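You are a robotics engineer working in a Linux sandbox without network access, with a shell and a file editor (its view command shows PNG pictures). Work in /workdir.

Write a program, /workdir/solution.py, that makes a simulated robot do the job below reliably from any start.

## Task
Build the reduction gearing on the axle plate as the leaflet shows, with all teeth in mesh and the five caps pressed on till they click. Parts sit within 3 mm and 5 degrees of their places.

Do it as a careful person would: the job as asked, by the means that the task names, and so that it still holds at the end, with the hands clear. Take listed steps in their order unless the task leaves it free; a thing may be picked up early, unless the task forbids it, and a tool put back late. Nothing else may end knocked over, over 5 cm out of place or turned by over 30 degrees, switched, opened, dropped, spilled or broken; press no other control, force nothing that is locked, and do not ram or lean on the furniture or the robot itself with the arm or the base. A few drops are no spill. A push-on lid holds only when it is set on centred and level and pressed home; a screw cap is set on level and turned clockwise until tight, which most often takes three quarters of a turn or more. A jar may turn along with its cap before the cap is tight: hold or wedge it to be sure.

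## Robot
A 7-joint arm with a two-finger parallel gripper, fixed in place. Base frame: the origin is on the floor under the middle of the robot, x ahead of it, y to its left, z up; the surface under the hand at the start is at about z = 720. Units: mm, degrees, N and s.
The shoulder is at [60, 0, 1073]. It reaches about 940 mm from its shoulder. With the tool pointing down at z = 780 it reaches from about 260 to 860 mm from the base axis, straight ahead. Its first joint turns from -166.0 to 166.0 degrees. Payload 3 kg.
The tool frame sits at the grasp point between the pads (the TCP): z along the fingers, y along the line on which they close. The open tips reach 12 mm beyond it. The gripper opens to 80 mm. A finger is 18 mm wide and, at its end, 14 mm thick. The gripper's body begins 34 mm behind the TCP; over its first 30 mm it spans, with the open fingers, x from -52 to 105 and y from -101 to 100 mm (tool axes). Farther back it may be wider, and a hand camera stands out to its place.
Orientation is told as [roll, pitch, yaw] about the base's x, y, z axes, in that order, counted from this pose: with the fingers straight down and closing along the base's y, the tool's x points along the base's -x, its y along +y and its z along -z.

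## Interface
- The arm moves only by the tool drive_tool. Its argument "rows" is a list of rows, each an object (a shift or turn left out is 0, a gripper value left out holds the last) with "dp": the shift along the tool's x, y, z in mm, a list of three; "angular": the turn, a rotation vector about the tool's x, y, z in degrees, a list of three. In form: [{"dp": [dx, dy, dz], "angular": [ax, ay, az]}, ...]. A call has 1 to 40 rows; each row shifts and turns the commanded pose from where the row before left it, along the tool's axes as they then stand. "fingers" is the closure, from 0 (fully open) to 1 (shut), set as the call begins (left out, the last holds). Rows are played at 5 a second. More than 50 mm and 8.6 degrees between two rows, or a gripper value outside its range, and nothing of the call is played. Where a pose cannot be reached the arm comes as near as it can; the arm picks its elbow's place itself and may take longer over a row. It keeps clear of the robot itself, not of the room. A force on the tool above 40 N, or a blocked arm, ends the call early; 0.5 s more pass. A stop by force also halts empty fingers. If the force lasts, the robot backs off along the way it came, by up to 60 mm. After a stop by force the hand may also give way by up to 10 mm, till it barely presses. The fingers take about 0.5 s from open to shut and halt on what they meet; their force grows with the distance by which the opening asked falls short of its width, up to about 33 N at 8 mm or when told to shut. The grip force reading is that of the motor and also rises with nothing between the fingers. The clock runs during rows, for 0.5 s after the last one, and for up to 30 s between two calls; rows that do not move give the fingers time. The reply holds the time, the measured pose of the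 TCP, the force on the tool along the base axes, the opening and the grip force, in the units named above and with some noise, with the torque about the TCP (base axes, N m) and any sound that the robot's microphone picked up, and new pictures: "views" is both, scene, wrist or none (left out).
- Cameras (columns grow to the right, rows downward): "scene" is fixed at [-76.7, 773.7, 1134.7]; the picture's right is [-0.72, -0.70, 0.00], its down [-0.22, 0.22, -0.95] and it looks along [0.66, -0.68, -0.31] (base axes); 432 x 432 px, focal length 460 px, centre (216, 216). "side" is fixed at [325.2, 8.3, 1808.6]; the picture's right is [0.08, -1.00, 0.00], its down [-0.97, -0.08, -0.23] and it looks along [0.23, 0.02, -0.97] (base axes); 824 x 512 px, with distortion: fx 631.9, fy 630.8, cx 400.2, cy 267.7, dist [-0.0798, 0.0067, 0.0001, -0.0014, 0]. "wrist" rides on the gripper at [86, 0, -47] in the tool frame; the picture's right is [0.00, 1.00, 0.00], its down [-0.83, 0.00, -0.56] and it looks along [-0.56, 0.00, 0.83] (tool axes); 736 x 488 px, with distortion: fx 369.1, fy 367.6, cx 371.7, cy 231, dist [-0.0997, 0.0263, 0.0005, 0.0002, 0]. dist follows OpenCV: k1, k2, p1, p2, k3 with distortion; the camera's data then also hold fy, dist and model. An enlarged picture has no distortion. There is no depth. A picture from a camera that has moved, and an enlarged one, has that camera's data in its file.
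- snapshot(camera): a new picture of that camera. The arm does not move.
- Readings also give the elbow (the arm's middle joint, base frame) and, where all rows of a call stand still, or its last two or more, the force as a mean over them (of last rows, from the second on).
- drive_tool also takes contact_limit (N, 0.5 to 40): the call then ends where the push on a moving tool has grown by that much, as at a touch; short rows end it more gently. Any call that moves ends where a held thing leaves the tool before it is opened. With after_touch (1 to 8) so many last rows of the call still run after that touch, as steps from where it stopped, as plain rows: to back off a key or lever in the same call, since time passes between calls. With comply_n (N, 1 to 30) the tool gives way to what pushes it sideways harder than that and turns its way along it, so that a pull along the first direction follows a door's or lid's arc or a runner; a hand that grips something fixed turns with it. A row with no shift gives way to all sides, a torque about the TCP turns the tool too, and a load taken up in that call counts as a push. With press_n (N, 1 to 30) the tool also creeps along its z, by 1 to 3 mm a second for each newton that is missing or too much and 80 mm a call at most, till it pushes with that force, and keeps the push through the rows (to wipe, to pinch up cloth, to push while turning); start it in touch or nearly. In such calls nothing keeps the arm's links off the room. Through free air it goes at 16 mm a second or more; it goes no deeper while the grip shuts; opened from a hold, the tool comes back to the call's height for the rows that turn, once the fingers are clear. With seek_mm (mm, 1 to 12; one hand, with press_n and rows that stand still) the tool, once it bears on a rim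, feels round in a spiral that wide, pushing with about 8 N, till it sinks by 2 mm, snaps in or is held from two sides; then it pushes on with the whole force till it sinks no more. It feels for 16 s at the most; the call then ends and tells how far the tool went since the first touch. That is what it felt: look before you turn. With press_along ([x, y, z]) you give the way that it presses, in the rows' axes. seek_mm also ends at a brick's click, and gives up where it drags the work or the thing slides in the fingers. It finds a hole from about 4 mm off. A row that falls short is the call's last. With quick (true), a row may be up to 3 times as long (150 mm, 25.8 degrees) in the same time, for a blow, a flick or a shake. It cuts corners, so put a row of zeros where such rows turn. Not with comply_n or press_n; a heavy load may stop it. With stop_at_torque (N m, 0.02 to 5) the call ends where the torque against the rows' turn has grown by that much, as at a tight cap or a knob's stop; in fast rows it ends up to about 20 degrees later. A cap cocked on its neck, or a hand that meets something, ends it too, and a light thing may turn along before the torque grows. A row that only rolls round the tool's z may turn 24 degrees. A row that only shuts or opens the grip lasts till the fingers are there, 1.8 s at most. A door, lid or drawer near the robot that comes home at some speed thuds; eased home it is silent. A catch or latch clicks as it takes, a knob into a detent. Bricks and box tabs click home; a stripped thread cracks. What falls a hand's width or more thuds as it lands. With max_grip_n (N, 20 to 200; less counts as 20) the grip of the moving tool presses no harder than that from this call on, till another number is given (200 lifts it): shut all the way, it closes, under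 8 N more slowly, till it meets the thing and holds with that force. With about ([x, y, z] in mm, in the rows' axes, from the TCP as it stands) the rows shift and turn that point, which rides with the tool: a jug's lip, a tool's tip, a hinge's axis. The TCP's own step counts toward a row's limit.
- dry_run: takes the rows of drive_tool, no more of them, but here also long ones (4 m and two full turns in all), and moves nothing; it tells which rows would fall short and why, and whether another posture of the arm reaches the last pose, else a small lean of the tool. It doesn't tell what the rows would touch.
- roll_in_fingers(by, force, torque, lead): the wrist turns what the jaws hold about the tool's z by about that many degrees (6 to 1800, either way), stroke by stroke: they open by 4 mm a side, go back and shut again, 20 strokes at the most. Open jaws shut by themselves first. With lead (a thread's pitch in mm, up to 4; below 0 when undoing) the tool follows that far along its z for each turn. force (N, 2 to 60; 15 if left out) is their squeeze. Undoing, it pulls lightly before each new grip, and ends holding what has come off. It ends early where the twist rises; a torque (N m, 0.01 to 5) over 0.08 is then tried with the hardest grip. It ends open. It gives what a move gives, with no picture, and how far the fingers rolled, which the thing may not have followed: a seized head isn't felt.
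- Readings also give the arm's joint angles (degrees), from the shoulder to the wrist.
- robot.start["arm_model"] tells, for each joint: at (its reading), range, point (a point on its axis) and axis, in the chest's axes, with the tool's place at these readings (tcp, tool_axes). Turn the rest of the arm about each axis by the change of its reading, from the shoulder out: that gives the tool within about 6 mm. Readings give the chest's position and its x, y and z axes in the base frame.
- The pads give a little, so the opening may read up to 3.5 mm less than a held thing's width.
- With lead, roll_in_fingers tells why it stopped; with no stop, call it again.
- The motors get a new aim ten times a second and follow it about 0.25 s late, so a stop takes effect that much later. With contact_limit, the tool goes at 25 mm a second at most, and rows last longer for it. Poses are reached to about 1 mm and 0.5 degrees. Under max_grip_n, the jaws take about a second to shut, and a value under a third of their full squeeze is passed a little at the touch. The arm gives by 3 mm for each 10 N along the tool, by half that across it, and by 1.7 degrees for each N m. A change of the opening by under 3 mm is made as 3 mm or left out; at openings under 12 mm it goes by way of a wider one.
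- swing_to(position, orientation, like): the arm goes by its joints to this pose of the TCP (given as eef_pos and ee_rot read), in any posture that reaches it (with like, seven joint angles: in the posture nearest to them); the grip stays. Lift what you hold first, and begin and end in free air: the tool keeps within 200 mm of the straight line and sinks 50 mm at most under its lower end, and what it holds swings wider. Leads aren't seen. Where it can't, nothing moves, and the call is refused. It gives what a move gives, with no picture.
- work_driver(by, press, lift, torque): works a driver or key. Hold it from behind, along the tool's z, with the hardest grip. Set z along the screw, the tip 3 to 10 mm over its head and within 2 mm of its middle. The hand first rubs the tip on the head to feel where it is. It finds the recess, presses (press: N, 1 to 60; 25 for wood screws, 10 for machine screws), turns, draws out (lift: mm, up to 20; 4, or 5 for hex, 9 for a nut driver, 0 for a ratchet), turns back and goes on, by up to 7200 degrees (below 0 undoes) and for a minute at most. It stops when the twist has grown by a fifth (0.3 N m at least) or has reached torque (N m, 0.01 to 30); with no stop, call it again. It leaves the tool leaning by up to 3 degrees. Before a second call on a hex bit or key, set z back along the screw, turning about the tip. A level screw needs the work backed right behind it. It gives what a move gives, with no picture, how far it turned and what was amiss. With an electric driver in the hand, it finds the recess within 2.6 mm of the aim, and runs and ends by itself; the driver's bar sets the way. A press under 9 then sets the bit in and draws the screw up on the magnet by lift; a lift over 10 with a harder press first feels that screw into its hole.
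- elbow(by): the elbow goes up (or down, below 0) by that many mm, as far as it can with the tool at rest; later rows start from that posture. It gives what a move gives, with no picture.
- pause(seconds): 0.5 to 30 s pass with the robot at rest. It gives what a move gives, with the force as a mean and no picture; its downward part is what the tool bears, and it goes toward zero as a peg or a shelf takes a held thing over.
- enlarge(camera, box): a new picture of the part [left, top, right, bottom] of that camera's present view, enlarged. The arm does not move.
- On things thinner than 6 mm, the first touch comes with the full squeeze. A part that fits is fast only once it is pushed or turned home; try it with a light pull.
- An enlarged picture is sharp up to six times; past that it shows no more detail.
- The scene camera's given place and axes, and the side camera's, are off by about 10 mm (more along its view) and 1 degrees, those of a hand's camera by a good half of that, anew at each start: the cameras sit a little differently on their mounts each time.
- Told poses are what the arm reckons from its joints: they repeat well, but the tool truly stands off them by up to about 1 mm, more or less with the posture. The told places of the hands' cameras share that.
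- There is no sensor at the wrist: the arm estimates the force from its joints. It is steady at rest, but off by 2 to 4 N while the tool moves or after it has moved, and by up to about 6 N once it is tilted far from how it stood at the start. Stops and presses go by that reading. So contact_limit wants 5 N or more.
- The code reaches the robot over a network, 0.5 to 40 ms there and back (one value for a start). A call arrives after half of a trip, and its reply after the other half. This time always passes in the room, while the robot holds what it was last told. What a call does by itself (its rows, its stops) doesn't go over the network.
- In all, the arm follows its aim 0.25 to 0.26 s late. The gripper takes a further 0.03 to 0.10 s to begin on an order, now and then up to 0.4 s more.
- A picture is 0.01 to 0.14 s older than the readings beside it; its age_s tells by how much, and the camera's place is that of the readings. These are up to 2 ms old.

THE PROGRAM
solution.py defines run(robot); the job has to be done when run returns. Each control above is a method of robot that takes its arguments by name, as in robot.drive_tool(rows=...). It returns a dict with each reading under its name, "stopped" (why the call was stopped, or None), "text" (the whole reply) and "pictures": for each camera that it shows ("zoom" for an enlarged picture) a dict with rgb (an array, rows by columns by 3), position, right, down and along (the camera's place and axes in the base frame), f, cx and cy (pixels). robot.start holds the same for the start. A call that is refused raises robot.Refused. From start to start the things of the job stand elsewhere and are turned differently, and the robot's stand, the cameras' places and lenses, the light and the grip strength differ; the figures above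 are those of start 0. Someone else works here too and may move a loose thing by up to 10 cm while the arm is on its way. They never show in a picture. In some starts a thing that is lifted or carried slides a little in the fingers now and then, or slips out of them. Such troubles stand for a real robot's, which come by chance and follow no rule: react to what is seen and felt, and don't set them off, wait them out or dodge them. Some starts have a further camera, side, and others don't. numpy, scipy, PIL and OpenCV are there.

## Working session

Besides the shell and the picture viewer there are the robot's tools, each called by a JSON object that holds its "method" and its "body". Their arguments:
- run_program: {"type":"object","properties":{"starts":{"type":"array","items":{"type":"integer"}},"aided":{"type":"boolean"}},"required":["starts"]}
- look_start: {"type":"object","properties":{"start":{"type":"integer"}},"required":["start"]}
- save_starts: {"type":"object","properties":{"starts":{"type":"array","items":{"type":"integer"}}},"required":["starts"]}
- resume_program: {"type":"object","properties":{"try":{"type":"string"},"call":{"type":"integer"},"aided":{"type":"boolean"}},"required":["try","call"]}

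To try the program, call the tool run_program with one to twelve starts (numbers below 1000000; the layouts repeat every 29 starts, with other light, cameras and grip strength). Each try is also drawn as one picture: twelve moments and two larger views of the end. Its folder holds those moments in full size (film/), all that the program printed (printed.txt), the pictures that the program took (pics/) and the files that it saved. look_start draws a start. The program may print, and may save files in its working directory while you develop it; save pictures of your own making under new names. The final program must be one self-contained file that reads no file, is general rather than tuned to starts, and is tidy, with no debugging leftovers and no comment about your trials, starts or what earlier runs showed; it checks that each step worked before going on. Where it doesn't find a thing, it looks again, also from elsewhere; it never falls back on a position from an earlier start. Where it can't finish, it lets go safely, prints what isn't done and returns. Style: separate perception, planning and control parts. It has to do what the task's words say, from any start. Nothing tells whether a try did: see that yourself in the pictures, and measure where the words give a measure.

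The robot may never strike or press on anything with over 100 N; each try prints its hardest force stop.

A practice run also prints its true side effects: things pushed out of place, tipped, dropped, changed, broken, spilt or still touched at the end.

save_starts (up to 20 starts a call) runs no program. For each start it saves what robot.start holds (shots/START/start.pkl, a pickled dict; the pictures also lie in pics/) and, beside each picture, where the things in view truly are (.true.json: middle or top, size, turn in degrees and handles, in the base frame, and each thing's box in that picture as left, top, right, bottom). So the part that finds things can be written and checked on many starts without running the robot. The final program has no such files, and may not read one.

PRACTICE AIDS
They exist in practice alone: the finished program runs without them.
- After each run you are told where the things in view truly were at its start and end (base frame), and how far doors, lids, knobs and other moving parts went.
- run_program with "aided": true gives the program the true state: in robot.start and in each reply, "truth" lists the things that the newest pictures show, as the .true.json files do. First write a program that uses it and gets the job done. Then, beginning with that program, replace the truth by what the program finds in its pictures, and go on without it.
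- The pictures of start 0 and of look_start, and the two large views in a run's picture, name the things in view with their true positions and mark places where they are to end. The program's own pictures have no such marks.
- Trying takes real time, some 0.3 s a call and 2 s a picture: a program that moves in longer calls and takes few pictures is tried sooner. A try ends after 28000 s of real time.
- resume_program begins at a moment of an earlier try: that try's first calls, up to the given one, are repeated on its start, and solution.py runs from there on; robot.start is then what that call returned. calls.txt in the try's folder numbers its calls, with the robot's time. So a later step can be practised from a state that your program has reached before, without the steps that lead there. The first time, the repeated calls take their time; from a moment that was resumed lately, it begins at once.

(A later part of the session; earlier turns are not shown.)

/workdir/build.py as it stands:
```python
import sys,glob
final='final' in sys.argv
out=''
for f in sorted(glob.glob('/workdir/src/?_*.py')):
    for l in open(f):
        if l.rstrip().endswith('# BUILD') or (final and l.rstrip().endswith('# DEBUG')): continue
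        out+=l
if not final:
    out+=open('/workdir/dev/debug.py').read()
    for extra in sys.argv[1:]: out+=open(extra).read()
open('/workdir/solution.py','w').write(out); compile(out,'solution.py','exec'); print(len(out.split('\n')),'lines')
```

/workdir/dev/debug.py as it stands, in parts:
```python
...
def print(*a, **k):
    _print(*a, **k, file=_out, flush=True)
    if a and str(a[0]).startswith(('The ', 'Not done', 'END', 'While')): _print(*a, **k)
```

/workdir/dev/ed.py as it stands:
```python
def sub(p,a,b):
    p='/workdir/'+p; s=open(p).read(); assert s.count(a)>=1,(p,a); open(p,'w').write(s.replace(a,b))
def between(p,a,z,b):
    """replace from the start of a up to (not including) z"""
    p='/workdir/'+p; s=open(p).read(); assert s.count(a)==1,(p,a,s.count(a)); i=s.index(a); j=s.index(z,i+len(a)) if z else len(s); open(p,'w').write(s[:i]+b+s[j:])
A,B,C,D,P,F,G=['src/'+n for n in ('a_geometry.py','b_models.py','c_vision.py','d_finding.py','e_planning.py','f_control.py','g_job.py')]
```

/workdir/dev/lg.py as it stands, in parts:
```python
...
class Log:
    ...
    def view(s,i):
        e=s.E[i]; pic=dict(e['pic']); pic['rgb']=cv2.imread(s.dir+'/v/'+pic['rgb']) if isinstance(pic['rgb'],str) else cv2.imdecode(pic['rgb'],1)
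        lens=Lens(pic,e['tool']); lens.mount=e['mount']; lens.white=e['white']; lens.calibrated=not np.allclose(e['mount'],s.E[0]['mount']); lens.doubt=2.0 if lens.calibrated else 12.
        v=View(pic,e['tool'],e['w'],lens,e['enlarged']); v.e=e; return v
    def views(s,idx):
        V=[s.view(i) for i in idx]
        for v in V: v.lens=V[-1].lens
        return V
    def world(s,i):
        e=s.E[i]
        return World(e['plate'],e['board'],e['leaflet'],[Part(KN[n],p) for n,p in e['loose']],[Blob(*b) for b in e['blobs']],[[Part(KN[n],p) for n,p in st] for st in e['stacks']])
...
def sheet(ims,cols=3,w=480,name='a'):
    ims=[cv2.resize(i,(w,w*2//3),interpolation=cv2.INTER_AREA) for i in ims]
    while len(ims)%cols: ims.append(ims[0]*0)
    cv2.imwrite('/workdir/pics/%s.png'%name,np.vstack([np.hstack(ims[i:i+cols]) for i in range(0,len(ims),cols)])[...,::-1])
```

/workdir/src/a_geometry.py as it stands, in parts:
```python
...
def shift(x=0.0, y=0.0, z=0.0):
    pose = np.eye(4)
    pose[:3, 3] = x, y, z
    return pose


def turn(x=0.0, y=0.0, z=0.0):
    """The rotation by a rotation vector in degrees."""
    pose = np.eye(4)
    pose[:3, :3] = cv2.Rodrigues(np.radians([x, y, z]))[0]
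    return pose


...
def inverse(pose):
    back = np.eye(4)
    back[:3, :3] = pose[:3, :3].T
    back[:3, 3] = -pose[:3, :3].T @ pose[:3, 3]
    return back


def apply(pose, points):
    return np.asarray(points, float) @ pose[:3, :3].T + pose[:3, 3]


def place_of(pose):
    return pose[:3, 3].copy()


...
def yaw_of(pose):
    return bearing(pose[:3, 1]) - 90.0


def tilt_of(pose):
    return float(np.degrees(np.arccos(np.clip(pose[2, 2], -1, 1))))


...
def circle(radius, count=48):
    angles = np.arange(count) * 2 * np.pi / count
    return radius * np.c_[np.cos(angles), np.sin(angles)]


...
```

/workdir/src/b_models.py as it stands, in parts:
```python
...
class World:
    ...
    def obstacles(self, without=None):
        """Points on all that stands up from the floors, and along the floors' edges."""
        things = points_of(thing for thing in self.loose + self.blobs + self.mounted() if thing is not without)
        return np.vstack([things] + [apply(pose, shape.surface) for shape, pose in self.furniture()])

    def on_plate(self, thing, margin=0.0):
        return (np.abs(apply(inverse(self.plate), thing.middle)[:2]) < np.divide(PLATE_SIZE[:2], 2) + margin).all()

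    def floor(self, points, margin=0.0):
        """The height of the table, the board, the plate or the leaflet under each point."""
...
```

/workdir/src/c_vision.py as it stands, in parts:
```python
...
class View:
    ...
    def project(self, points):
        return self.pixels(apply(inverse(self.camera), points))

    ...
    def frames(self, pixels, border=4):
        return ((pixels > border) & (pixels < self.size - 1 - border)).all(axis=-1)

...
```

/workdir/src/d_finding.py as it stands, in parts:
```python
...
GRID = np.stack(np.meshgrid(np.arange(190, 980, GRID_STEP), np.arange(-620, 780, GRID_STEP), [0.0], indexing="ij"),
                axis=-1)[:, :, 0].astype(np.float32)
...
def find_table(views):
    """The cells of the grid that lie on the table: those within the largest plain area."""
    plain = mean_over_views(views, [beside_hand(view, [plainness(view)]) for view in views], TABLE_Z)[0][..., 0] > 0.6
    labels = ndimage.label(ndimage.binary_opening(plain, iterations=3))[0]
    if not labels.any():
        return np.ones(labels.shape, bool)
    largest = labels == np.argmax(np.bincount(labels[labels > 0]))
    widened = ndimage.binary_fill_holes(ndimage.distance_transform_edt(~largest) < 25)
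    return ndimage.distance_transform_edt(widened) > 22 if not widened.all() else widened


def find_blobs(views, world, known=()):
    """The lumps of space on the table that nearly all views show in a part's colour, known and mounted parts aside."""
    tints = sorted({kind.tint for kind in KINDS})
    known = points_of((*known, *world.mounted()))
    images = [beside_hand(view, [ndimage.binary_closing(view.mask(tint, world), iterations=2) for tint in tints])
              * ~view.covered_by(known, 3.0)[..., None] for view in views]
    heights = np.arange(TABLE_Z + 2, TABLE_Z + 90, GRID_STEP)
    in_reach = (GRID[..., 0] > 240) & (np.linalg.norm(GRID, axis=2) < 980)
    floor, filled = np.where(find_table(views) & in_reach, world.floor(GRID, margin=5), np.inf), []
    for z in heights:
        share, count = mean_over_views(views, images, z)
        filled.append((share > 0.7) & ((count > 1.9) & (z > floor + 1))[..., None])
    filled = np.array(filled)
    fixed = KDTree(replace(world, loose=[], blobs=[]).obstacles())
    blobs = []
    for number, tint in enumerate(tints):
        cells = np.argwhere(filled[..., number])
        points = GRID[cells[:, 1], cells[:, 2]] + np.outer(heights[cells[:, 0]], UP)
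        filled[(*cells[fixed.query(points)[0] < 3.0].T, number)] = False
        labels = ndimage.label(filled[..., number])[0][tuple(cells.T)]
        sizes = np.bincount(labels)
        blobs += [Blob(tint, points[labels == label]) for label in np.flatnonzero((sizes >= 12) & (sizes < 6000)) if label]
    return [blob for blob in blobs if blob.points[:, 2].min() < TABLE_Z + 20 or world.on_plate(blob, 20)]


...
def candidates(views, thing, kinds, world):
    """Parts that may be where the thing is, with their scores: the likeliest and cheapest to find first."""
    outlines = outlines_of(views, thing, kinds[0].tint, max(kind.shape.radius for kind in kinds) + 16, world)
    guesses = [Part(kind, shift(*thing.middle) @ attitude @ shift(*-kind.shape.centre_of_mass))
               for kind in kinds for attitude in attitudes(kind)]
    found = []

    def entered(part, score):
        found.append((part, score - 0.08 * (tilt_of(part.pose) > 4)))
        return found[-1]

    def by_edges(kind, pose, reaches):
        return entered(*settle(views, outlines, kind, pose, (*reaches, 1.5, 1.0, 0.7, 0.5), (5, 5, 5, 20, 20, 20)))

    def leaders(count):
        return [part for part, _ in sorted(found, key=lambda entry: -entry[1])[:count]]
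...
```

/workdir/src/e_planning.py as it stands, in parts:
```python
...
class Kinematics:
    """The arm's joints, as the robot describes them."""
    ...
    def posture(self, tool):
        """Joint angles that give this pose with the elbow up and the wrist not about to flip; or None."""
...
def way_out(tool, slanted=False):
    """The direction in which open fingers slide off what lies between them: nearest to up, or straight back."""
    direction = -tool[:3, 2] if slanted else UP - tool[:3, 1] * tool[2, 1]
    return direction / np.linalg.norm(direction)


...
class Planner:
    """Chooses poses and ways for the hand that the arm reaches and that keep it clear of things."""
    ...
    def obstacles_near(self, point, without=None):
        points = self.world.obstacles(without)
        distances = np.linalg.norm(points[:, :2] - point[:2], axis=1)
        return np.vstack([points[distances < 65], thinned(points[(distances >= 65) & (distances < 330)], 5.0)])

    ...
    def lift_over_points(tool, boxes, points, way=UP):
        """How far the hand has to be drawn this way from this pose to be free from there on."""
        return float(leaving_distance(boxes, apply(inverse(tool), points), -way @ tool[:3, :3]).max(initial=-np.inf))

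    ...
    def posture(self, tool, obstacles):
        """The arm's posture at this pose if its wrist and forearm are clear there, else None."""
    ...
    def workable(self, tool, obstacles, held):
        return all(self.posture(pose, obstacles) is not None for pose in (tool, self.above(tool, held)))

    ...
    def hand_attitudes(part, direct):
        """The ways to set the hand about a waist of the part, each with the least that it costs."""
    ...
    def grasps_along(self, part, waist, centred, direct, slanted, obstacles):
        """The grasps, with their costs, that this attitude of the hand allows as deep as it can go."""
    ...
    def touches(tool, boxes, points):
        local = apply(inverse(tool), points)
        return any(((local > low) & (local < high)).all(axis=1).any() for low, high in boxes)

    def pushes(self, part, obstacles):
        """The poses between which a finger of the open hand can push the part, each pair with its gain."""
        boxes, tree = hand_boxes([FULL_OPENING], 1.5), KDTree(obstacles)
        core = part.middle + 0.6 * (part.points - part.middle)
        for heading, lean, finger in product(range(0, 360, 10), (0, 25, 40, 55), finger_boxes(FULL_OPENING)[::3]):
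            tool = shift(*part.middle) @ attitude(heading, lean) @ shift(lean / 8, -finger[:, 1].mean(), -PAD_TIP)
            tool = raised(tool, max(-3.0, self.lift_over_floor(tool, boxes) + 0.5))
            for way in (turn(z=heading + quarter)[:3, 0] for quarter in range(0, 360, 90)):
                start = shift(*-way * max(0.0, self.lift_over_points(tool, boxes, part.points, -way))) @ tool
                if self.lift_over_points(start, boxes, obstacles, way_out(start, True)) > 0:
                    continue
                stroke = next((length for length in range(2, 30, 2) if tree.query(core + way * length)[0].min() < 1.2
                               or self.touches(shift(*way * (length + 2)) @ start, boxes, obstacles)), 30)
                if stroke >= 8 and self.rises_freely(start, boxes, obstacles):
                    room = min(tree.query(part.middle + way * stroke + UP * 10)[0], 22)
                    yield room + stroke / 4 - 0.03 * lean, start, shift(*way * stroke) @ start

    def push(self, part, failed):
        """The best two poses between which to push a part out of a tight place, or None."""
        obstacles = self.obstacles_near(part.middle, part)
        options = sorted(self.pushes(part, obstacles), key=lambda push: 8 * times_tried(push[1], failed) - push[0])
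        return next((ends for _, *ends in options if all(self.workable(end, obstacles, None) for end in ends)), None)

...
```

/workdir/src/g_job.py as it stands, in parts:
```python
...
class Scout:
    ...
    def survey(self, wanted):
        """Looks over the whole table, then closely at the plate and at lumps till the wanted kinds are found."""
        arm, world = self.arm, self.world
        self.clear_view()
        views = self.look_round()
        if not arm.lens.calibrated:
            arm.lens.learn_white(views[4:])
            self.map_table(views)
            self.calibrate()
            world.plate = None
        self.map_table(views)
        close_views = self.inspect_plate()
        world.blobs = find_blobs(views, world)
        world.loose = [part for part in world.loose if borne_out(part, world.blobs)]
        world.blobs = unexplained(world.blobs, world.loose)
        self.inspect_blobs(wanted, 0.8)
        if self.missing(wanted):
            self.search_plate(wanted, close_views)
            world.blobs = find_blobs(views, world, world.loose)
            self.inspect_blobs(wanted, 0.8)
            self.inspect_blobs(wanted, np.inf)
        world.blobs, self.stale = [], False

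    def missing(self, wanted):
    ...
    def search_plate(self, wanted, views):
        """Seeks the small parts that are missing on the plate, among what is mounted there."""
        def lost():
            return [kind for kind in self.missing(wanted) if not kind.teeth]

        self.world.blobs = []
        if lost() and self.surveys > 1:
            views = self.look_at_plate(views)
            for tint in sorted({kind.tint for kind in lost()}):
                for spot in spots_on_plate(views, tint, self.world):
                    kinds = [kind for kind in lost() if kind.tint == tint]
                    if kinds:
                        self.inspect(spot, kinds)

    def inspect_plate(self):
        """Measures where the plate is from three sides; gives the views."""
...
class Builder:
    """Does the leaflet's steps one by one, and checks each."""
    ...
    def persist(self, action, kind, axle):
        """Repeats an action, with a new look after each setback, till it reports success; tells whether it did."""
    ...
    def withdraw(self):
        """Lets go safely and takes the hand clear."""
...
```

{"method": "run_program", "body": {"starts": [58,59,60,61,62,66,69], "aided": true}}

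```text
start 58: the program ran to its end; ended at 2423 s after 1374 calls; force stops 0; side effects: none; picture: runs/023_start58/film.png
truly, at the start (base frame, mm): axle plate middle [517.0, 14.0, 756.0], turned 168.0 degrees; short spacer middle [457.0, 301.0, 725.0], turned 34.0 degrees; short spacer middle [799.0, 397.0, 725.0], turned 0.0 degrees; medium spacer middle [399.0, 217.0, 729.0], turned -32.0 degrees; long spacer middle [732.0, 316.0, 733.0], turned -176.0 degrees; extra long spacer middle [712.0, 257.0, 737.0], turned 126.0 degrees; hand crank middle [473.0, 458.0, 749.0], turned -24.0 degrees; red gear middle [655.0, -162.0, 727.0], turned 102.0 degrees; yellow gear middle [540.0, -154.0, 727.0], turned -30.0 degrees; green gear middle [669.0, -278.0, 727.0], turned -170.0 degrees; blue gear middle [690.0, 133.0, 727.0], turned 33.0 degrees; axle cap middle [563.0, 163.0, 727.0], turned -93.0 degrees; axle cap middle [760.0, 87.0, 727.0], turned 95.0 degrees; axle cap middle [707.0, -128.0, 727.0], turned 36.0 degrees; axle cap middle [701.0, -54.0, 727.0], turned -43.0 degrees; axle cap middle [535.0, 126.0, 727.0], turned 49.0 degrees
truly, at the end (base frame, mm): axle plate middle [517.0, 14.0, 756.0], turned 168.0 degrees; short spacer middle [570.0, 10.0, 738.0], turned -97.0 degrees; short spacer middle [537.0, 3.0, 738.0], turned -161.0 degrees; medium spacer middle [510.0, 23.0, 742.0], turned 145.0 degrees; long spacer middle [475.0, 15.0, 746.0], turned -176.0 degrees; extra long spacer middle [444.0, 38.0, 750.0], turned 115.0 degrees; hand crank middle [582.0, 8.0, 772.0], turned 170.0 degrees; red gear middle [537.0, 3.0, 750.0], turned 106.0 degrees; yellow gear middle [510.0, 23.0, 758.0], turned -58.0 degrees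; green gear middle [475.0, 15.0, 766.0], turned -168.0 degrees; blue gear middle [444.0, 38.0, 774.0], turned 32.0 degrees; axle cap middle [538.0, 3.0, 766.0], turned -121.0 degrees; axle cap middle [444.0, 38.0, 790.0], turned 61.0 degrees; axle cap middle [474.0, 15.0, 782.0], turned -7.0 degrees; axle cap middle [510.0, 23.0, 774.0], turned -74.0 degrees; axle cap middle [569.0, 10.0, 790.0], turned 3.0 degrees
The short spacer for axle 1: it doesn't show where it was; looking again.
The short spacer for axle 1: dropped for a test; looking again.
The blue gear for axle 5: dropped for a test; looking again.
The axle cap for axle 1: dropped for a test; looking again.
The axle cap for axle 2: dropped for a test; looking again.
The axle cap for axle 4: dropped for a test; looking again.
END left 0 views 277 real 2172 cpu 263 MB 612

start 59: the program ran to its end; ended at 1409 s after 898 calls; force stops 0; side effects: none; picture: runs/023_start59/film.png
truly, at the start (base frame, mm): axle plate middle [680.0, 205.0, 756.0], turned -5.0 degrees; short spacer middle [739.0, 354.0, 725.0], turned 7.0 degrees; short spacer middle [489.0, 383.0, 725.0], turned 122.0 degrees; medium spacer middle [407.0, 206.0, 729.0], turned -155.0 degrees; long spacer middle [540.0, 248.0, 733.0], turned 68.0 degrees; extra long spacer middle [663.0, 310.0, 737.0], turned 143.0 degrees; hand crank middle [401.0, 371.0, 749.0], turned 104.0 degrees; red gear middle [576.0, 84.0, 727.0], turned 94.0 degrees; yellow gear middle [654.0, 72.0, 727.0], turned 15.0 degrees; green gear middle [502.0, 66.0, 727.0], turned -118.0 degrees; blue gear middle [584.0, -87.0, 727.0], turned 92.0 degrees; axle cap middle [429.0, 123.0, 727.0], turned -42.0 degrees; axle cap middle [641.0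, -35.0, 727.0], turned 76.0 degrees; axle cap middle [484.0, -82.0, 727.0], turned 102.0 degrees; axle cap middle [646.0, -99.0, 727.0], turned -69.0 degrees; axle cap middle [664.0, -166.0, 727.0], turned 52.0 degrees
truly, at the end (base frame, mm): axle plate middle [680.0, 205.0, 756.0], turned -5.0 degrees; short spacer middle [658.0, 213.0, 738.0], turned -21.0 degrees; short spacer middle [628.0, 203.0, 738.0], turned 55.0 degrees; medium spacer middle [688.0, 196.0, 742.0], turned -119.0 degrees; long spacer middle [722.0, 208.0, 746.0], turned 108.0 degrees; extra long spacer middle [756.0, 190.0, 750.0], turned 136.0 degrees; hand crank middle [401.0, 371.0, 749.0], turned 104.0 degrees; red gear middle [658.0, 214.0, 750.0], turned 61.0 degrees; yellow gear middle [688.0, 197.0, 758.0], turned -23.0 degrees; green gear middle [552.0, 27.0, 727.0], turned 108.0 degrees; blue gear middle [584.0, -87.0, 727.0], turned 92.0 degrees; axle cap middle [429.0, 123.0, 727.0], turned -42.0 degrees; axle cap middle [641.0, -35.0, 727.0], turned 76.0 degrees; axle cap middle [484.0, -82.0, 727.0], turned 102.0 degrees; axle cap middle [646.0, -99.0, 727.0], turned -69.0 degrees; axle cap middle [664.0, -166.0, 727.0], turned 52.0 degrees
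The green gear for axle 4: dropped for a test; looking again.
The green gear for axle 4: none is seen; looking again.
The green gear for axle 4: none is seen; looking again.
The green gear for axle 4: none is seen; looking again.
The green gear for axle 4: none is seen; looking again.
The green gear for axle 4: none is seen; looking again.
The green gear for axle 4: the fingers didn't close on it; looking again.
The green gear for axle 4: it doesn't show where it was; looking again.
Not done: the green gear on axle 4.
Not done: the blue gear on axle 5.
Not done: the hand crank on axle 1.
Not done: the axle cap on axle 1.
Not done: the axle cap on axle 2.
Not done: the axle cap on axle 3.
Not done: the axle cap on axle 4.
Not done: the axle cap on axle 5.
END left 8 views 204 real 1130 cpu 178 MB 707

start 60: the program ran to its end; ended at 2114 s after 1212 calls; force stops 0; side effects: none; picture: runs/023_start60/film.png
truly, at the start (base frame, mm): axle plate middle [605.0, 104.0, 756.0], turned -88.0 degrees; short spacer middle [458.0, 39.0, 725.0], turned 101.0 degrees; short spacer middle [762.0, 155.0, 725.0], turned -69.0 degrees; medium spacer middle [429.0, 302.0, 729.0], turned 50.0 degrees; long spacer middle [453.0, 146.0, 733.0], turned -79.0 degrees; extra long spacer middle [719.0, 363.0, 737.0], turned 50.0 degrees; hand crank middle [750.0, 433.0, 749.0], turned -156.0 degrees; red gear middle [636.0, -57.0, 727.0], turned -162.0 degrees; yellow gear middle [647.0, -208.0, 727.0], turned -131.0 degrees; green gear middle [612.0, -295.0, 727.0], turned 169.0 degrees; blue gear middle [758.0, -9.0, 727.0], turned 168.0 degrees; axle cap middle [697.0, 215.0, 727.0], turned -143.0 degrees; axle cap middle [717.0, -149.0, 727.0],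 turned 52.0 degrees; axle cap middle [776.0, -95.0, 727.0], turned -105.0 degrees; axle cap middle [350.0, -100.0, 727.0], turned 161.0 degrees; axle cap middle [695.0, 112.0, 727.0], turned 166.0 degrees
truly, at the end (base frame, mm): axle plate middle [605.0, 104.0, 756.0], turned -88.0 degrees; short spacer middle [596.0, 157.0, 738.0], turned 163.0 degrees; short spacer middle [611.0, 128.0, 738.0], turned -177.0 degrees; medium spacer middle [597.0, 96.0, 742.0], turned 158.0 degrees; long spacer middle [614.0, 63.0, 746.0], turned 27.0 degrees; extra long spacer middle [599.0, 28.0, 750.0], turned -172.0 degrees; hand crank middle [595.0, 169.0, 772.0], turned -87.0 degrees; red gear middle [611.0, 127.0, 750.0], turned -75.0 degrees; yellow gear middle [597.0, 96.0, 758.0], turned -43.0 degrees; green gear middle [614.0, 63.0, 766.0], turned -110.0 degrees; blue gear middle [599.0, 28.0, 774.0], turned -135.0 degrees; axle cap middle [597.0, 95.0, 774.0], turned -140.0 degrees; axle cap middle [614.0, 63.0, 782.0], turned -127.0 degrees; axle cap middle [599.0, 28.0, 790.0], turned -31.0 degrees; axle cap middle [596.0, 156.0, 790.0], turned -122.0 degrees; axle cap middle [611.0, 127.0, 766.0], turned -112.0 degrees
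The extra long spacer for axle 5: dropped for a test; looking again.
The axle cap for axle 3: dropped for a test; looking again.
The axle cap for axle 4: dropped for a test; looking again.
The axle cap for axle 5: dropped for a test; looking again.
END left 0 views 231 real 1876 cpu 194 MB 602

start 61: the program ran to its end; ended at 1884 s after 1046 calls; force stops 0; side effects: none; picture: runs/023_start61/film.png
truly, at the start (base frame, mm): axle plate middle [486.0, 275.0, 756.0], turned 1.0 degrees; short spacer middle [544.0, 130.0, 725.0], turned -127.0 degrees; short spacer middle [701.0, 273.0, 725.0], turned -19.0 degrees; medium spacer middle [642.0, 609.0, 729.0], turned 0.0 degrees; long spacer middle [501.0, 427.0, 733.0], turned 16.0 degrees; extra long spacer middle [437.0, 371.0, 737.0], turned -153.0 degrees; hand crank middle [811.0, 461.0, 749.0], turned 58.0 degrees; red gear middle [493.0, 146.0, 727.0], turned -180.0 degrees; yellow gear middle [754.0, -67.0, 727.0], turned -30.0 degrees; green gear middle [506.0, -45.0, 727.0], turned 131.0 degrees; blue gear middle [617.0, -200.0, 727.0], turned -117.0 degrees; axle cap middle [731.0, 375.0, 727.0], turned 124.0 degrees; axle cap middle [637.0, 75.0, 727.0], turned 126.0 degrees; axle cap middle [726.0, 204.0, 727.0], turned -128.0 degrees; axle cap middle [663.0, -117.0, 727.0], turned -112.0 degrees; axle cap middle [403.0, -5.0, 727.0], turned 73.0 degrees
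truly, at the end (base frame, mm): axle plate middle [486.0, 275.0, 756.0], turned 1.0 degrees; short spacer middle [449.0, 268.0, 738.0], turned 132.0 degrees; short spacer middle [701.0, 273.0, 725.0], turned -19.0 degrees; medium spacer middle [642.0, 609.0, 729.0], turned 0.0 degrees; long spacer middle [501.0, 427.0, 733.0], turned 16.0 degrees; extra long spacer middle [437.0, 371.0, 737.0], turned -153.0 degrees; hand crank middle [811.0, 461.0, 749.0], turned 58.0 degrees; red gear middle [493.0, 146.0, 727.0], turned -180.0 degrees; yellow gear middle [754.0, -67.0, 727.0], turned -30.0 degrees; green gear middle [506.0, -45.0, 727.0], turned 131.0 degrees; blue gear middle [617.0, -200.0, 727.0], turned -117.0 degrees; axle cap middle [731.0, 375.0, 727.0], turned 124.0 degrees; axle cap middle [637.0, 75.0, 727.0], turned 126.0 degrees; axle cap middle [726.0, 204.0, 727.0], turned -128.0 degrees; axle cap middle [663.0, -117.0, 727.0], turned -112.0 degrees; axle cap middle [403.0, -5.0, 727.0], turned 73.0 degrees
The short spacer for axle 1: dropped for a test; looking again.
Not done: the short spacer on axle 1.
Not done: the short spacer on axle 2.
Not done: the medium spacer on axle 3.
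Not done: the long spacer on axle 4.
Not done: the extra long spacer on axle 5.
Not done: the red gear on axle 2.
Not done: the yellow gear on axle 3.
Not done: the green gear on axle 4.
Not done: the blue gear on axle 5.
Not done: the hand crank on axle 1.
Not done: the axle cap on axle 1.
Not done: the axle cap on axle 2.
Not done: the axle cap on axle 3.
Not done: the axle cap on axle 4.
Not done: the axle cap on axle 5.
END left 15 views 234 real 1407 cpu 287 MB 595

start 62: the program ran to its end; ended at 1597 s after 924 calls; force stops 0; side effects: none; picture: runs/023_start62/film.png
truly, at the start (base frame, mm): axle plate middle [654.0, 204.0, 756.0], turned -90.0 degrees; short spacer middle [549.0, 262.0, 725.0], turned 101.0 degrees; short spacer middle [783.0, 296.0, 725.0], turned -16.0 degrees; medium spacer middle [789.0, 463.0, 729.0], turned -33.0 degrees; long spacer middle [549.0, 193.0, 733.0], turned 20.0 degrees; extra long spacer middle [744.0, 286.0, 737.0], turned 54.0 degrees; hand crank middle [699.0, 603.0, 749.0], turned -1.0 degrees; red gear middle [797.0, 23.0, 727.0], turned -70.0 degrees; yellow gear middle [613.0, -189.0, 727.0], turned -24.0 degrees; green gear middle [434.0, -43.0, 727.0], turned 130.0 degrees; blue gear middle [765.0, 218.0, 727.0], turned -85.0 degrees; axle cap middle [715.0, -14.0, 727.0], turned 106.0 degrees; axle cap middle [697.0, -116.0, 727.0], turned -90.0 degrees; axle cap middle [476.0, 143.0, 727.0], turned -160.0 degrees; axle cap middle [749.0, 131.0, 727.0], turned 52.0 degrees; axle cap middle [733.0, 65.0, 727.0], turned -127.0 degrees
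truly, at the end (base frame, mm): axle plate middle [654.0, 204.0, 756.0], turned -90.0 degrees; short spacer middle [647.0, 256.0, 738.0], turned 148.0 degrees; short spacer middle [661.0, 227.0, 738.0], turned -127.0 degrees; medium spacer middle [647.0, 196.0, 742.0], turned 160.0 degrees; long spacer middle [662.0, 163.0, 746.0], turned 176.0 degrees; extra long spacer middle [646.0, 128.0, 750.0], turned -159.0 degrees; hand crank middle [647.0, 269.0, 772.0], turned -89.0 degrees; red gear middle [661.0, 227.0, 750.0], turned -23.0 degrees; yellow gear middle [646.0, 196.0, 758.0], turned 73.0 degrees; green gear middle [662.0, 163.0, 766.0], turned -171.0 degrees; blue gear middle [646.0, 128.0, 774.0], turned -40.0 degrees; axle cap middle [647.0, 196.0, 774.0], turned -179.0 degrees; axle cap middle [661.0, 227.0, 766.0], turned -11.0 degrees; axle cap middle [647.0, 256.0, 790.0], turned -110.0 degrees; axle cap middle [646.0, 128.0, 790.0], turned -124.0 degrees; axle cap middle [662.0, 163.0, 782.0], turned -45.0 degrees
The axle cap for axle 5: it doesn't show where it was; looking again.
The axle cap for axle 5: dropped for a test; looking again.
END left 0 views 179 real 1416 cpu 111 MB 539

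start 66: the program ran to its end; ended at 1697 s after 999 calls; force stops 0; side effects: none; picture: runs/023_start66/film.png
truly, at the start (base frame, mm): axle plate middle [604.0, 102.0, 756.0], turned -92.0 degrees; short spacer middle [618.0, 342.0, 731.0], turned -22.0 degrees; short spacer middle [506.0, 65.0, 725.0], turned -43.0 degrees; medium spacer middle [617.0, 378.0, 735.0], turned -146.0 degrees; long spacer middle [702.0, 175.0, 733.0], turned -138.0 degrees; extra long spacer middle [493.0, 486.0, 737.0], turned -18.0 degrees; hand crank middle [725.0, 91.0, 749.0], turned -155.0 degrees; red gear middle [594.0, -71.0, 727.0], turned 103.0 degrees; yellow gear middle [398.0, 81.0, 727.0], turned -14.0 degrees; green gear middle [522.0, -109.0, 727.0], turned 88.0 degrees; blue gear middle [720.0, -172.0, 727.0], turned -180.0 degrees; axle cap middle [764.0, 162.0, 727.0], turned 147.0 degrees; axle cap middle [701.0, -65.0, 727.0], turned 165.0 degrees; axle cap middle [506.0, -197.0, 727.0], turned -112.0 degrees; axle cap middle [541.0, -256.0, 727.0], turned -136.0 degrees; axle cap middle [748.0, 42.0, 727.0], turned 24.0 degrees
truly, at the end (base frame, mm): axle plate middle [602.0, 102.0, 756.0], turned -91.0 degrees; short spacer middle [609.0, 125.0, 738.0], turned 120.0 degrees; short spacer middle [595.0, 155.0, 738.0], turned 21.0 degrees; medium spacer middle [594.0, 94.0, 742.0], turned -45.0 degrees; long spacer middle [609.0, 61.0, 746.0], turned 20.0 degrees; extra long spacer middle [592.0, 26.0, 750.0], turned 68.0 degrees; hand crank middle [596.0, 167.0, 772.0], turned -91.0 degrees; red gear middle [609.0, 125.0, 750.0], turned 157.0 degrees; yellow gear middle [594.0, 94.0, 758.0], turned 39.0 degrees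; green gear middle [609.0, 61.0, 766.0], turned 159.0 degrees; blue gear middle [592.0, 26.0, 774.0], turned -111.0 degrees; axle cap middle [592.0, 26.0, 790.0], turned -92.0 degrees; axle cap middle [609.0, 125.0, 766.0], turned -118.0 degrees; axle cap middle [596.0, 155.0, 790.0], turned -18.0 degrees; axle cap middle [594.0, 94.0, 774.0], turned 134.0 degrees; axle cap middle [609.0, 61.0, 782.0], turned 89.0 degrees
The axle cap for axle 2: dropped for a test; looking again.
The axle cap for axle 3: the axle cap is no longer between the fingers; looking again.
The axle cap for axle 5: dropped for a test; looking again.
END left 0 views 192 real 1539 cpu 115 MB 544

start 69: the program ran to its end; ended at 2045 s after 1173 calls; force stops 1, the hardest at 40 N; side effects: none; picture: runs/023_start69/film.png
truly, at the start (base frame, mm): axle plate middle [458.0, 205.0, 756.0], turned 7.0 degrees; short spacer middle [507.0, 451.0, 725.0], turned -108.0 degrees; short spacer middle [580.0, 367.0, 731.0], turned 108.0 degrees; medium spacer middle [770.0, 232.0, 729.0], turned -20.0 degrees; long spacer middle [624.0, 225.0, 733.0], turned -103.0 degrees; extra long spacer middle [566.0, 304.0, 737.0], turned -122.0 degrees; hand crank middle [692.0, 457.0, 733.0], turned -137.0 degrees; red gear middle [788.0, -133.0, 727.0], turned 88.0 degrees; yellow gear middle [608.0, -145.0, 727.0], turned 8.0 degrees; green gear middle [813.0, -62.0, 727.0], turned -86.0 degrees; blue gear middle [470.0, -6.0, 727.0], turned -169.0 degrees; axle cap middle [668.0, 242.0, 727.0], turned 46.0 degrees; axle cap middle [627.0, 185.0, 727.0], turned 48.0 degrees; axle cap middle [594.0, -88.0, 727.0], turned 97.0 degrees; axle cap middle [520.0, -112.0,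 727.0], turned 68.0 degrees; axle cap middle [740.0, -57.0, 727.0], turned 106.0 degrees
truly, at the end (base frame, mm): axle plate middle [393.0, 224.0, 756.0], turned -2.0 degrees; short spacer middle [341.0, 219.0, 738.0], turned 178.0 degrees; short spacer middle [371.0, 232.0, 738.0], turned 67.0 degrees; medium spacer middle [402.0, 216.0, 742.0], turned -1.0 degrees; long spacer middle [435.0, 230.0, 746.0], turned -141.0 degrees; extra long spacer middle [469.0, 212.0, 750.0], turned 55.0 degrees; hand crank middle [328.0, 219.0, 772.0], turned -2.0 degrees; red gear middle [371.0, 232.0, 750.0], turned -98.0 degrees; yellow gear middle [401.0, 216.0, 758.0], turned 19.0 degrees; green gear middle [435.0, 230.0, 766.0], turned -133.0 degrees; blue gear middle [469.0, 213.0, 774.0], turned 167.0 degrees; axle cap middle [435.0, 230.0, 782.0], turned 3.0 degrees; axle cap middle [402.0, 216.0, 774.0], turned -27.0 degrees; axle cap middle [371.0, 232.0, 766.0], turned -93.0 degrees; axle cap middle [341.0, 219.0, 790.0], turned 57.0 degrees; axle cap middle [469.0, 213.0, 790.0], turned -28.0 degrees
The short spacer for axle 1: the hand was stopped on its way; looking again.
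The extra long spacer for axle 5: dropped for a test; looking again.
The axle cap for axle 3: dropped for a test; looking again.
The axle cap for axle 5: dropped for a test; looking again.
END left 0 views 223 real 1861 cpu 169 MB 624
```

```bash
cd /workdir && awk '/DROP/{f=1} f' runs/023_start59/out.txt | cut -c1-150 | grep -v "^STEP\|realign\|Not done" | head -40; echo; awk '/DROP/{f=1} f' runs/023_start61/out.txt | cut -c1-150 | grep -v "^STEP\|realign" | head -36; echo; grep -B14 -A8 STOP runs/023_start69/out.txt | cut -c1-200
```

```text
DROP green gear [ 50.  16. 100.]
The green gear for axle 4: dropped for a test; looking again.
#95 #96 #97 plate [680.1 205.9 720.1] -5.23 0.59
#98 #99 #100 inspect green 247 [737. 274. 767.] 3 ('green gear', array([765.7, 277.8, 728.9]), 721.7, 16) 0.52
The green gear for axle 4: none is seen; looking again.
#113 #114 #115 plate [680.  205.9 720.3] -5.17 0.58
The green gear for axle 4: none is seen; looking again.
#128 #129 #130 plate [680.1 205.9 720.2] -5.19 0.58
The green gear for axle 4: none is seen; looking again.
#143 #144 #145 plate [680.  206.2 720. ] -5.21 0.53
#146 #147 #148 inspect green 238 [737. 274. 767.] 3 ('green gear', array([769.5, 252.7, 746.3]), 746.0, 88) 0.31
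The green gear for axle 4: none is seen; looking again.
#161 #162 #163 plate [680.1 206.  720.4] -5.24 0.55
The green gear for axle 4: none is seen; looking again.
#176 #177 #178 plate [680.1 206.  720.1] -5.23 0.56
#179 #180 inspect green 243 [748. 277. 752.] 2 ('green gear', array([773.6, 267.3, 729.8]), 737.2, 172) 1.79
  grasp False False 56.0 69.8 [ 4.  -0.   7.9] 148 3.1
#181   pregrasp [-0.94  1.   -0.  ] -0.3 1.71
  grip 50.4 [-0.67 -0.19 -0.92]
  set down [562.  53. 747.] [ 40.6 -58.   26.8] 90 0.0
#182   held [-0.12 -0.04  0.63] [-0.3  0.1  0.5] 0.83 50.4
   at [0.7 0.1 1. ]
#183 #184 inspect green 1679 [550.  51. 747.] 2 ('green gear', array([503.4,  47.4, 736.5]), 729.0, 0) 1.47
  grasp True False 6.8 45.3 [ 0.   0.  19.6] 0 5.9
#185   pregrasp [0.29 0.33 0.  ] -0.1 1.5
  grip 0.0 [-0.14  0.23 -0.03]
The green gear for axle 4: the fingers didn't close on it; looking again.
#198 #199 #200 plate [680.1 206.  720.2] -5.21 0.59
#201 #202 inspect green 2330 [501.  47. 740.] 2 ('green gear', array([503.7,  47.5, 727.8]), 735.3, 180) 1.78
  grasp False False 35.7 69.8 [-5.3  0.   5.6] 148 5.5
#203   pregrasp [ 3.61 -2.23  0.  ] 0.8 0.04
The green gear for axle 4: it doesn't show where it was; looking again.
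END left 8 views 204 real 1130 cpu 178 MB 707

DROP short spacer [-49.  -7.  96.]
The short spacer for axle 1: dropped for a test; looking again.
#70 #71 #72 plate [486.2 274.9 720.2] 1.16 0.59
#73 #74 inspect yellow 173 [449. 267. 743.] 2 ('short spacer', array([449.5, 267.8, 738.2]), 733.2, 0) 1.81
  push [450. 268. 737.] [-10. -28.   0.] 55
   at [ 0.2  1.5 -0.2]
#87 #88 #89 plate [486.3 275.1 720.2] 1.1 0.61
#90 #91 inspect yellow 183 [449. 266. 744.] 2 ('short spacer', array([449.5, 268.1, 738.2]), 733.2, 0) 1.83
#92 #93 #94 #95 #96 #97 inspect yellow 1167 [ 338. -432.  768.] 3 ('medium spacer', array([ 355.2, -467.5,  728.7]), 719.7, 1) 0.3
  push [449. 268. 737.] [-5. 30.  0.] 55
   at [ 0.  -0.3 -0.3]
#110 #111 #112 plate [486.3 274.9 720.2] 1.08 0.63
#113 #114 inspect yellow 464 [641. 605. 734.] 2 ('medium spacer', array([642.5, 609.2, 729.5]), 720.5, 0) 1.88
#115 #116 #117 inspect yellow 253 [ 522. -440.  766.] 3 ('short spacer', array([ 526.4, -440. ,  765.1]), 763.7, 74) 0.25
#118 #119 inspect yellow 169 [449. 266. 744.] 2 ('short spacer', array([449.4, 267.8, 738.2]), 733.2, 0) 1.75
  push [449. 268. 737.] [ -5. -30.   0.] 55
   at [-0.  -0.3 -0.8]
#132 #133 #134 plate [486.3 274.9 720.1] 1.14 0.6
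#135 #136 inspect yellow 171 [449. 267. 743.] 2 ('short spacer', array([449.5, 267.8, 738.3]), 733.3, 0) 1.7
  push [449. 268. 737.] [-10.  28.   0.] 55
   at [-0.4  0.2 -0.5]
#149 #150 #151 plate [486.3 275.  720.2] 1.1 0.6
#152 #153 inspect yellow 182 [449. 266. 744.] 2 ('short spacer', array([449.4, 268. , 738.1]), 733.1, 0) 1.74
#154 #155 #156 #157 #158 #159 inspect yellow 968 [ 388. -427.  780.] 3 ('medium spacer', array([ 387.3, -454.3,  729. ]), 720.1, 8) 0.14
#160 #161 #162 inspect yellow 794 [ 332. -431.  768.] 3 ('medium spacer', array([ 354.6, -451.3,  727.8]), 718.8, 2) 0.26
#163 #164 #165 inspect yellow 19 [ 298. -445.  745.] 3 ('medium spacer', array([ 319.1, -470.5,  728.8]), 719.8, 2) 0.44
  push [449. 268. 737.] [-23.  19.   0.] 55
   at [ 0.  -0.1 -0.6]
#178 #179 #180 plate [486.4 275.  720.1] 1.08 0.6
#181 #182 inspect yellow 486 [641. 606. 734.] 2 ('medium spacer', array([642.6, 609.1, 729.3]), 720.3, 0) 1.9
#183 #184 #185 inspect yellow 206 [ 404. -436.  764.] 3 ('short spacer', array([ 401.6, -458.8,  722.7]), 717.8, 12) 0.21
#186 #187 inspect yellow 172 [449. 266. 744.] 2 ('short spacer', array([449.5, 268. , 737.9]), 732.9, 0) 1.76
  push [449. 268. 737.] [-23. -19.   0.] 55
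   at [0.5 0.  0.6]
#200 #201 #202 plate [486.2 275.  720.2] 1.12 0.6
#203 #204 inspect yellow 165 [449. 267. 742.] 2 ('short spacer', array([449.5, 268. , 738. ]), 733.0, 0) 1.72

#33 #34 inspect red 1140 [ 781. -132.  732.] 2 ('red gear', array([ 787.6, -133.5,  727.3]), 719.8, 0) 1.88
#35 #36 inspect yellow 511 [565. 304. 744.] 2 ('extra long spacer', array([566.4, 303.7, 737. ]), 720.0, 0) 1.93
#37 #38 inspect yellow 452 [767. 230. 736.] 2 ('medium spacer', array([769.6, 231.9, 729.1]), 720.1, 0) 1.9
#39 #40 inspect yellow 421 [624. 224. 737.] 2 ('long spacer', array([624.1, 224.9, 732.2]), 719.2, 0) 1.9
#41 #42 inspect yellow 245 [506. 447. 732.] 2 ('short spacer', array([506.5, 450.6, 725.4]), 720.4, 0) 1.9
#43 #44 inspect black 182 [666. 241. 730.] 2 ('axle cap', array([667.7, 241.8, 726.1]), 720.3, 0) 1.87
#45 #46 inspect black 177 [739. -57. 729.] 2 ('axle cap', array([739.9, -57.5, 726.1]), 720.3, 0) 1.84
#47 #48 inspect black 166 [626. 185. 730.] 2 ('axle cap', array([627.4, 184.8, 726.1]), 720.3, 0) 1.85
#49 #50 inspect black 146 [594. -88. 729.] 2 ('axle cap', array([594.2, -88.4, 726.1]), 720.3, 0) 1.87
#51 #52 inspect black 127 [ 519. -112.  729.] 2 ('axle cap', array([ 519.5, -112.1,  726.2]), 720.4, 0) 1.88
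#53 #54 inspect yellow 119 [579. 366. 735.] 2 ('short spacer', array([580.3, 366.8, 730.8]), 725.8, 0) 1.83
  grasp True False 6.0 34 [ 0.   0.  13.8] 0 6.7
#55   pregrasp [ 1.01 -0.5   0.  ] -0.0 1.96
  grip 14.9 [-0.44  0.21 -0.8 ]
  STOP stopped in row 3: the force on the tool passed its limit at 40 N (the readings are from after the stop); the c [434.0, 219.7, 796.2] [-2.6, -2.1, -1.1]
The short spacer for axle 1: the hand was stopped on its way; looking again.
STEP short spacer 0
  set down [637.  61. 733.] [ 0.2  0.  13. ] 0 0.6
#56   held [-3.7  -0.4   0.25] [-0.4 -4.5  5.6] 0.97 14.2
  set down [637.  61. 733.] [ 0.1  0.  13.3] 5 0.0
#57   held [ 0.07  0.   -0.04] [-0.   0.1 -0. ] 0.96 14.2
   at [0.1 0.4 0.6]
#58 #59 inspect yellow 282 [641.  61. 726.] 2 ('short spacer', array([641.6,  61.3, 724.8]), 719.8, 0) 1.89
```

```bash
cd /workdir && cat > /tmp/t.py <<'E'
import sys; sys.path.insert(0,'/workdir/dev')
from lg import *
L=Log('023_start69'); print([(i,t['centre'][:2]) for i,e in enumerate(L.E[:62]) for t in e['truth'] or [] if t['name']=='axle plate' and i>18])
L=Log('023_start59'); V=L.views(range(101,113)); w=L.world(116); print(w.leaflet[:3,3],yaw_of(w.leaflet))
ims=[]
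for v in V:
    im=v.rgb.copy(); p=v.project((773,267,730)); cv2.circle(im,tuple(p.astype(int)),45,(255,0,255),1); 
    if v.frames(p): ims.append(im)
T=find_table(V); im=np.dstack([T*255]*3).astype(np.uint8); im[...,2]=(w.floor(GRID,5)-720).clip(0,25)*10; cv2.circle(im,(int((267+620)/3),int((773-190)/3)),8,(255,0,0)); 
sheet(ims[:4]+[im[::-1,::-1]]+[v.rgb for v in L.views([179,183,184])],4,400)
E
OMP_NUM_THREADS=1 python /tmp/t.py
```

```text
[(19, [458.0, 205.0]), (20, [458.0, 205.0]), (21, [458.0, 205.0]), (22, [458.0, 205.0]), (23, [458.0, 205.0]), (24, [458.0, 205.0]), (25, [458.0, 205.0]), (26, [458.0, 205.0]), (27, [412.0, 240.0]), (28, [412.0, 240.0]), (29, [412.0, 240.0]), (30, [412.0, 240.0]), (31, [412.0, 240.0]), (32, [412.0, 240.0]), (33, [412.0, 240.0]), (34, [412.0, 240.0]), (35, [412.0, 240.0]), (36, [412.0, 240.0]), (37, [412.0, 240.0]), (38, [412.0, 240.0]), (39, [412.0, 240.0]), (40, [412.0, 240.0]), (41, [412.0, 240.0]), (42, [412.0, 240.0]), (43, [412.0, 240.0]), (44, [412.0, 240.0]), (45, [412.0, 240.0]), (46, [412.0, 240.0]), (47, [412.0, 240.0]), (48, [412.0, 240.0]), (49, [412.0, 240.0]), (50, [412.0, 240.0]), (51, [412.0, 240.0]), (52, [412.0, 240.0]), (53, [412.0, 240.0]), (54, [412.0, 240.0]), (55, [412.0, 240.0]), (56, [393.0, 225.0]), (57, [393.0, 225.0]), (58, [393.0, 225.0]), (59, [393.0, 225.0]), (60, [393.0, 225.0]), (61, [393.0, 225.0])]
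[800.9724756  203.00948921 720.        ] -1.0
```

View /workdir/pics/a.png

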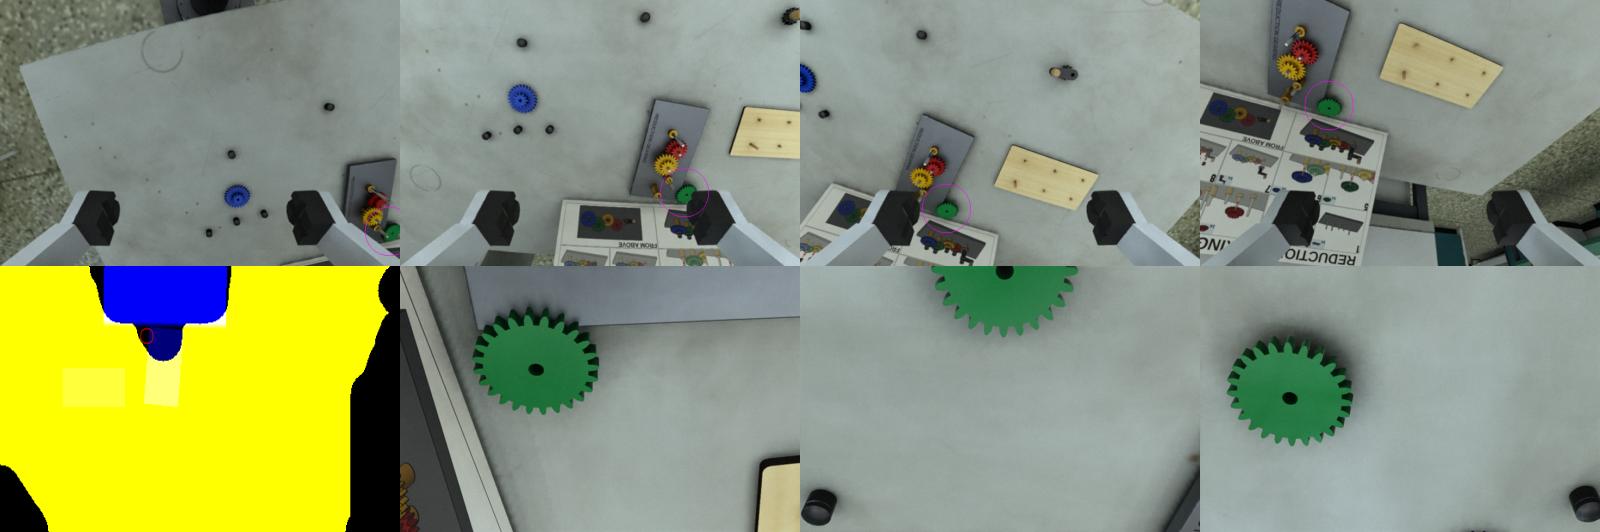

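```bash
cd /workdir && cat > /tmp/e.py <<'E'
import sys; sys.path.insert(0,'/workdir/dev')
from ed import *
between(D,'''    widened = ndimage.binary_fill_holes''','''def find_blobs''','''    hull = cv2.convexHull(cv2.findNonZero(largest.astype(np.uint8)))
    return ndimage.binary_dilation(cv2.fillConvexPoly(np.zeros(labels.shape, np.uint8), hull, 1), iterations=4)


''')
sub(D,'''those within the largest plain area.''','''those within the hull of the largest plain area.''')
sub(D,'''score - 0.08 * (tilt_of(part.pose) > 4)))''','''score - 0.08 * (tilt_of(part.pose) > 4) - 0.5 * hovers(part)))''')
sub(D,'''    found = []

    def entered(''','''    found, others = [], KDTree(world.obstacles(without=thing))

    def hovers(part):
        points = part.points
        return (points[:, 2] - world.floor(points)).min() > 7 and others.query(points[::3])[0].min() > 7

    def entered(''')
sub(G,'''        world.blobs, self.stale = [], False
''','''        world.blobs = []
        self.inspect_plate()
        self.stale = False
''')
sub(P,'''                if self.lift_over_points(start, boxes, obstacles, way_out(start, True)) > 0:
''','''                if (not self.touches(shift(*way * 8) @ start, finger[None], core)
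                        or self.lift_over_points(start, boxes, obstacles, way_out(start, True)) > 0):
''')
E
python /tmp/e.py; cat > /tmp/t.py <<'E'
import sys; sys.path.insert(0,'/workdir/dev')
from lg import *
L=Log('023_start61'); w=L.world(92); v=L.view(92); w.blobs=[]; K=Kinematics(L.start); P=Planner(K,w,v.lens)
part=next(p for p in w.loose if w.on_plate(p)); print(apply(inverse(w.plate),part.middle))
ob=P.obstacles_near(part.middle,part); n=0
for base,waist,c in P.hand_attitudes(part,False):
    g=list(P.grasps_along(part,waist,c,False,False,ob))
    if g:
        cost,g=min(g,key=lambda x:x[0]); t=part.pose@inverse(g.grip); a=K.posture(t); n+=1
        if n<25: print(round(yaw_of(t)),t[:3,2].round(2),round(cost,1),a is not None and a.round(),P.workable(t,ob,g))
print(n); pu=P.push(part,()); print(pu and (pu[0].round(2),place_of(pu[1])))
E
OMP_NUM_THREADS=1 python /tmp/t.py
```

```text
[-36.94839158  -6.29728132  16.83747484]
0
(array([[  0.13,  -0.98,  -0.11, 406.47],
       [ -0.75,  -0.17,   0.63, 241.3 ],
       [ -0.64,   0.  ,  -0.77, 749.21],
       [  0.  ,   0.  ,   0.  ,   1.  ]]), array([403.34705502, 259.02487599, 749.20784766]))
```

```bash
cd /workdir && export OMP_NUM_THREADS=1; (timeout 550 python dev/mc.py 019_start10 12 24 > /tmp/mc1.txt &  timeout 550 python dev/mc.py 019_start7 1,0 14 > /tmp/mc2.txt; wait); cat /tmp/mc1.txt; echo; cat /tmp/mc2.txt; python - <<'E'
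import sys; sys.path.insert(0,'/workdir/dev')
from lg import *
L=Log('023_start61'); print(L.E[58]['call'],L.E[58]['tag'],L.E[57]['tag'])
E
```

```text
91,-22,90:P8/40 21,-30,0:P12/40 4,-23,0:NONE 9,30,0:P30/40 94,1,180:S42 14,16,90:P12/25 65,-19,180:NONE 75,24,0:P30/40 -27,-31,180:53 9,25,180:P8/0 28,-30,0:P20/40 69,24,90:P30/40 -64,20,180:41 -5,-31,180:S44 -1,-25,0:NONE 76,8,90:NONE 20,-19,0:NONE 58,12,180:NONE 27,21,90:P8/40 63,16,180:NONE 85,12,180:P14/40 13,18,0:P12/25 16,-22,180:NONE 53,-19,180:P16/40 12 axle cap 177s 8

91,-22,90:4 -20,-4,90:NONE 21,-30,0:0 4,-23,0:0 9,30,0:0 51,2,0:NONE 94,1,180:0 34,17,0:0 -68,1,180:0 -64,9,180:0 -29,21,0:0 14,16,90:40 44,18,90:5 65,-19,180:0 1 short spacer 67s 2
75,24,0:D -27,-31,180:0 36,19,180:0 9,25,180:0 28,-30,0:0 69,24,90:4 -32,17,180:0 -64,20,180:0 -9,-11,180:0 -5,-31,180:0 -1,-25,0:0 76,8,90:P30/25 20,-19,0:0 -32,-15,90:P24/25 0 short spacer 64s 0
249 look_round pick
```

```bash
cd /workdir && cat > /tmp/e.py <<'E'
import sys; sys.path.insert(0,'/workdir/dev')
from ed import *
between(P,'''            for way in (turn(z=heading + quarter)''','''                if (not self.touches''','''            for quarter, offset in product(range(0, 360, 90), (0, -5, 5)):
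                way, aside = turn(z=heading + quarter)[:3, :2].T
                start = shift(*aside * offset) @ tool
                start = shift(*-way * max(0.0, self.lift_over_points(start, boxes, part.points, -way))) @ start
''')
sub(P,'''yield room + stroke / 4 - 0.03 * lean,''','''yield room + stroke / 4 - 0.03 * lean - 0.3 * abs(offset),''')
E
python /tmp/e.py; export OMP_NUM_THREADS=1; (timeout 570 python dev/mc.py 019_start10 12 24 > /tmp/mc1.txt &  timeout 550 python dev/mc.py 019_start7 1 6 > /tmp/mc2.txt; wait); cat /tmp/mc1.txt; echo; cat /tmp/mc2.txt
cat > dev/one.py <<'E'

Builder.ATTEMPTS = 8
def _main(b):
    b.persist(b.attempt, *b.steps[0]); b.withdraw()
E
python build.py dev/one.py
```

```text
91,-22,90:P8/40 21,-30,0:P12/40 4,-23,0:NONE 9,30,0:P30/40 94,1,180:S42 14,16,90:P12/25 65,-19,180:NONE 75,24,0:P30/40 -27,-31,180:53 9,25,180:P8/0 28,-30,0:P16/40 69,24,90:P30/40 -64,20,180:41 -5,-31,180:S44 -1,-25,0:NONE 76,8,90:NONE 20,-19,0:NONE 58,12,180:NONE 27,21,90:P8/40 63,16,180:P10/40 85,12,180:P14/40 13,18,0:P12/25 16,-22,180:NONE 53,-19,180:P16/40 12 axle cap 229s 7

91,-22,90:4 -20,-4,90:P18/0 21,-30,0:0 4,-23,0:0 9,30,0:0 51,2,0:P12/40 1 short spacer 32s 0
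2339 lines
```

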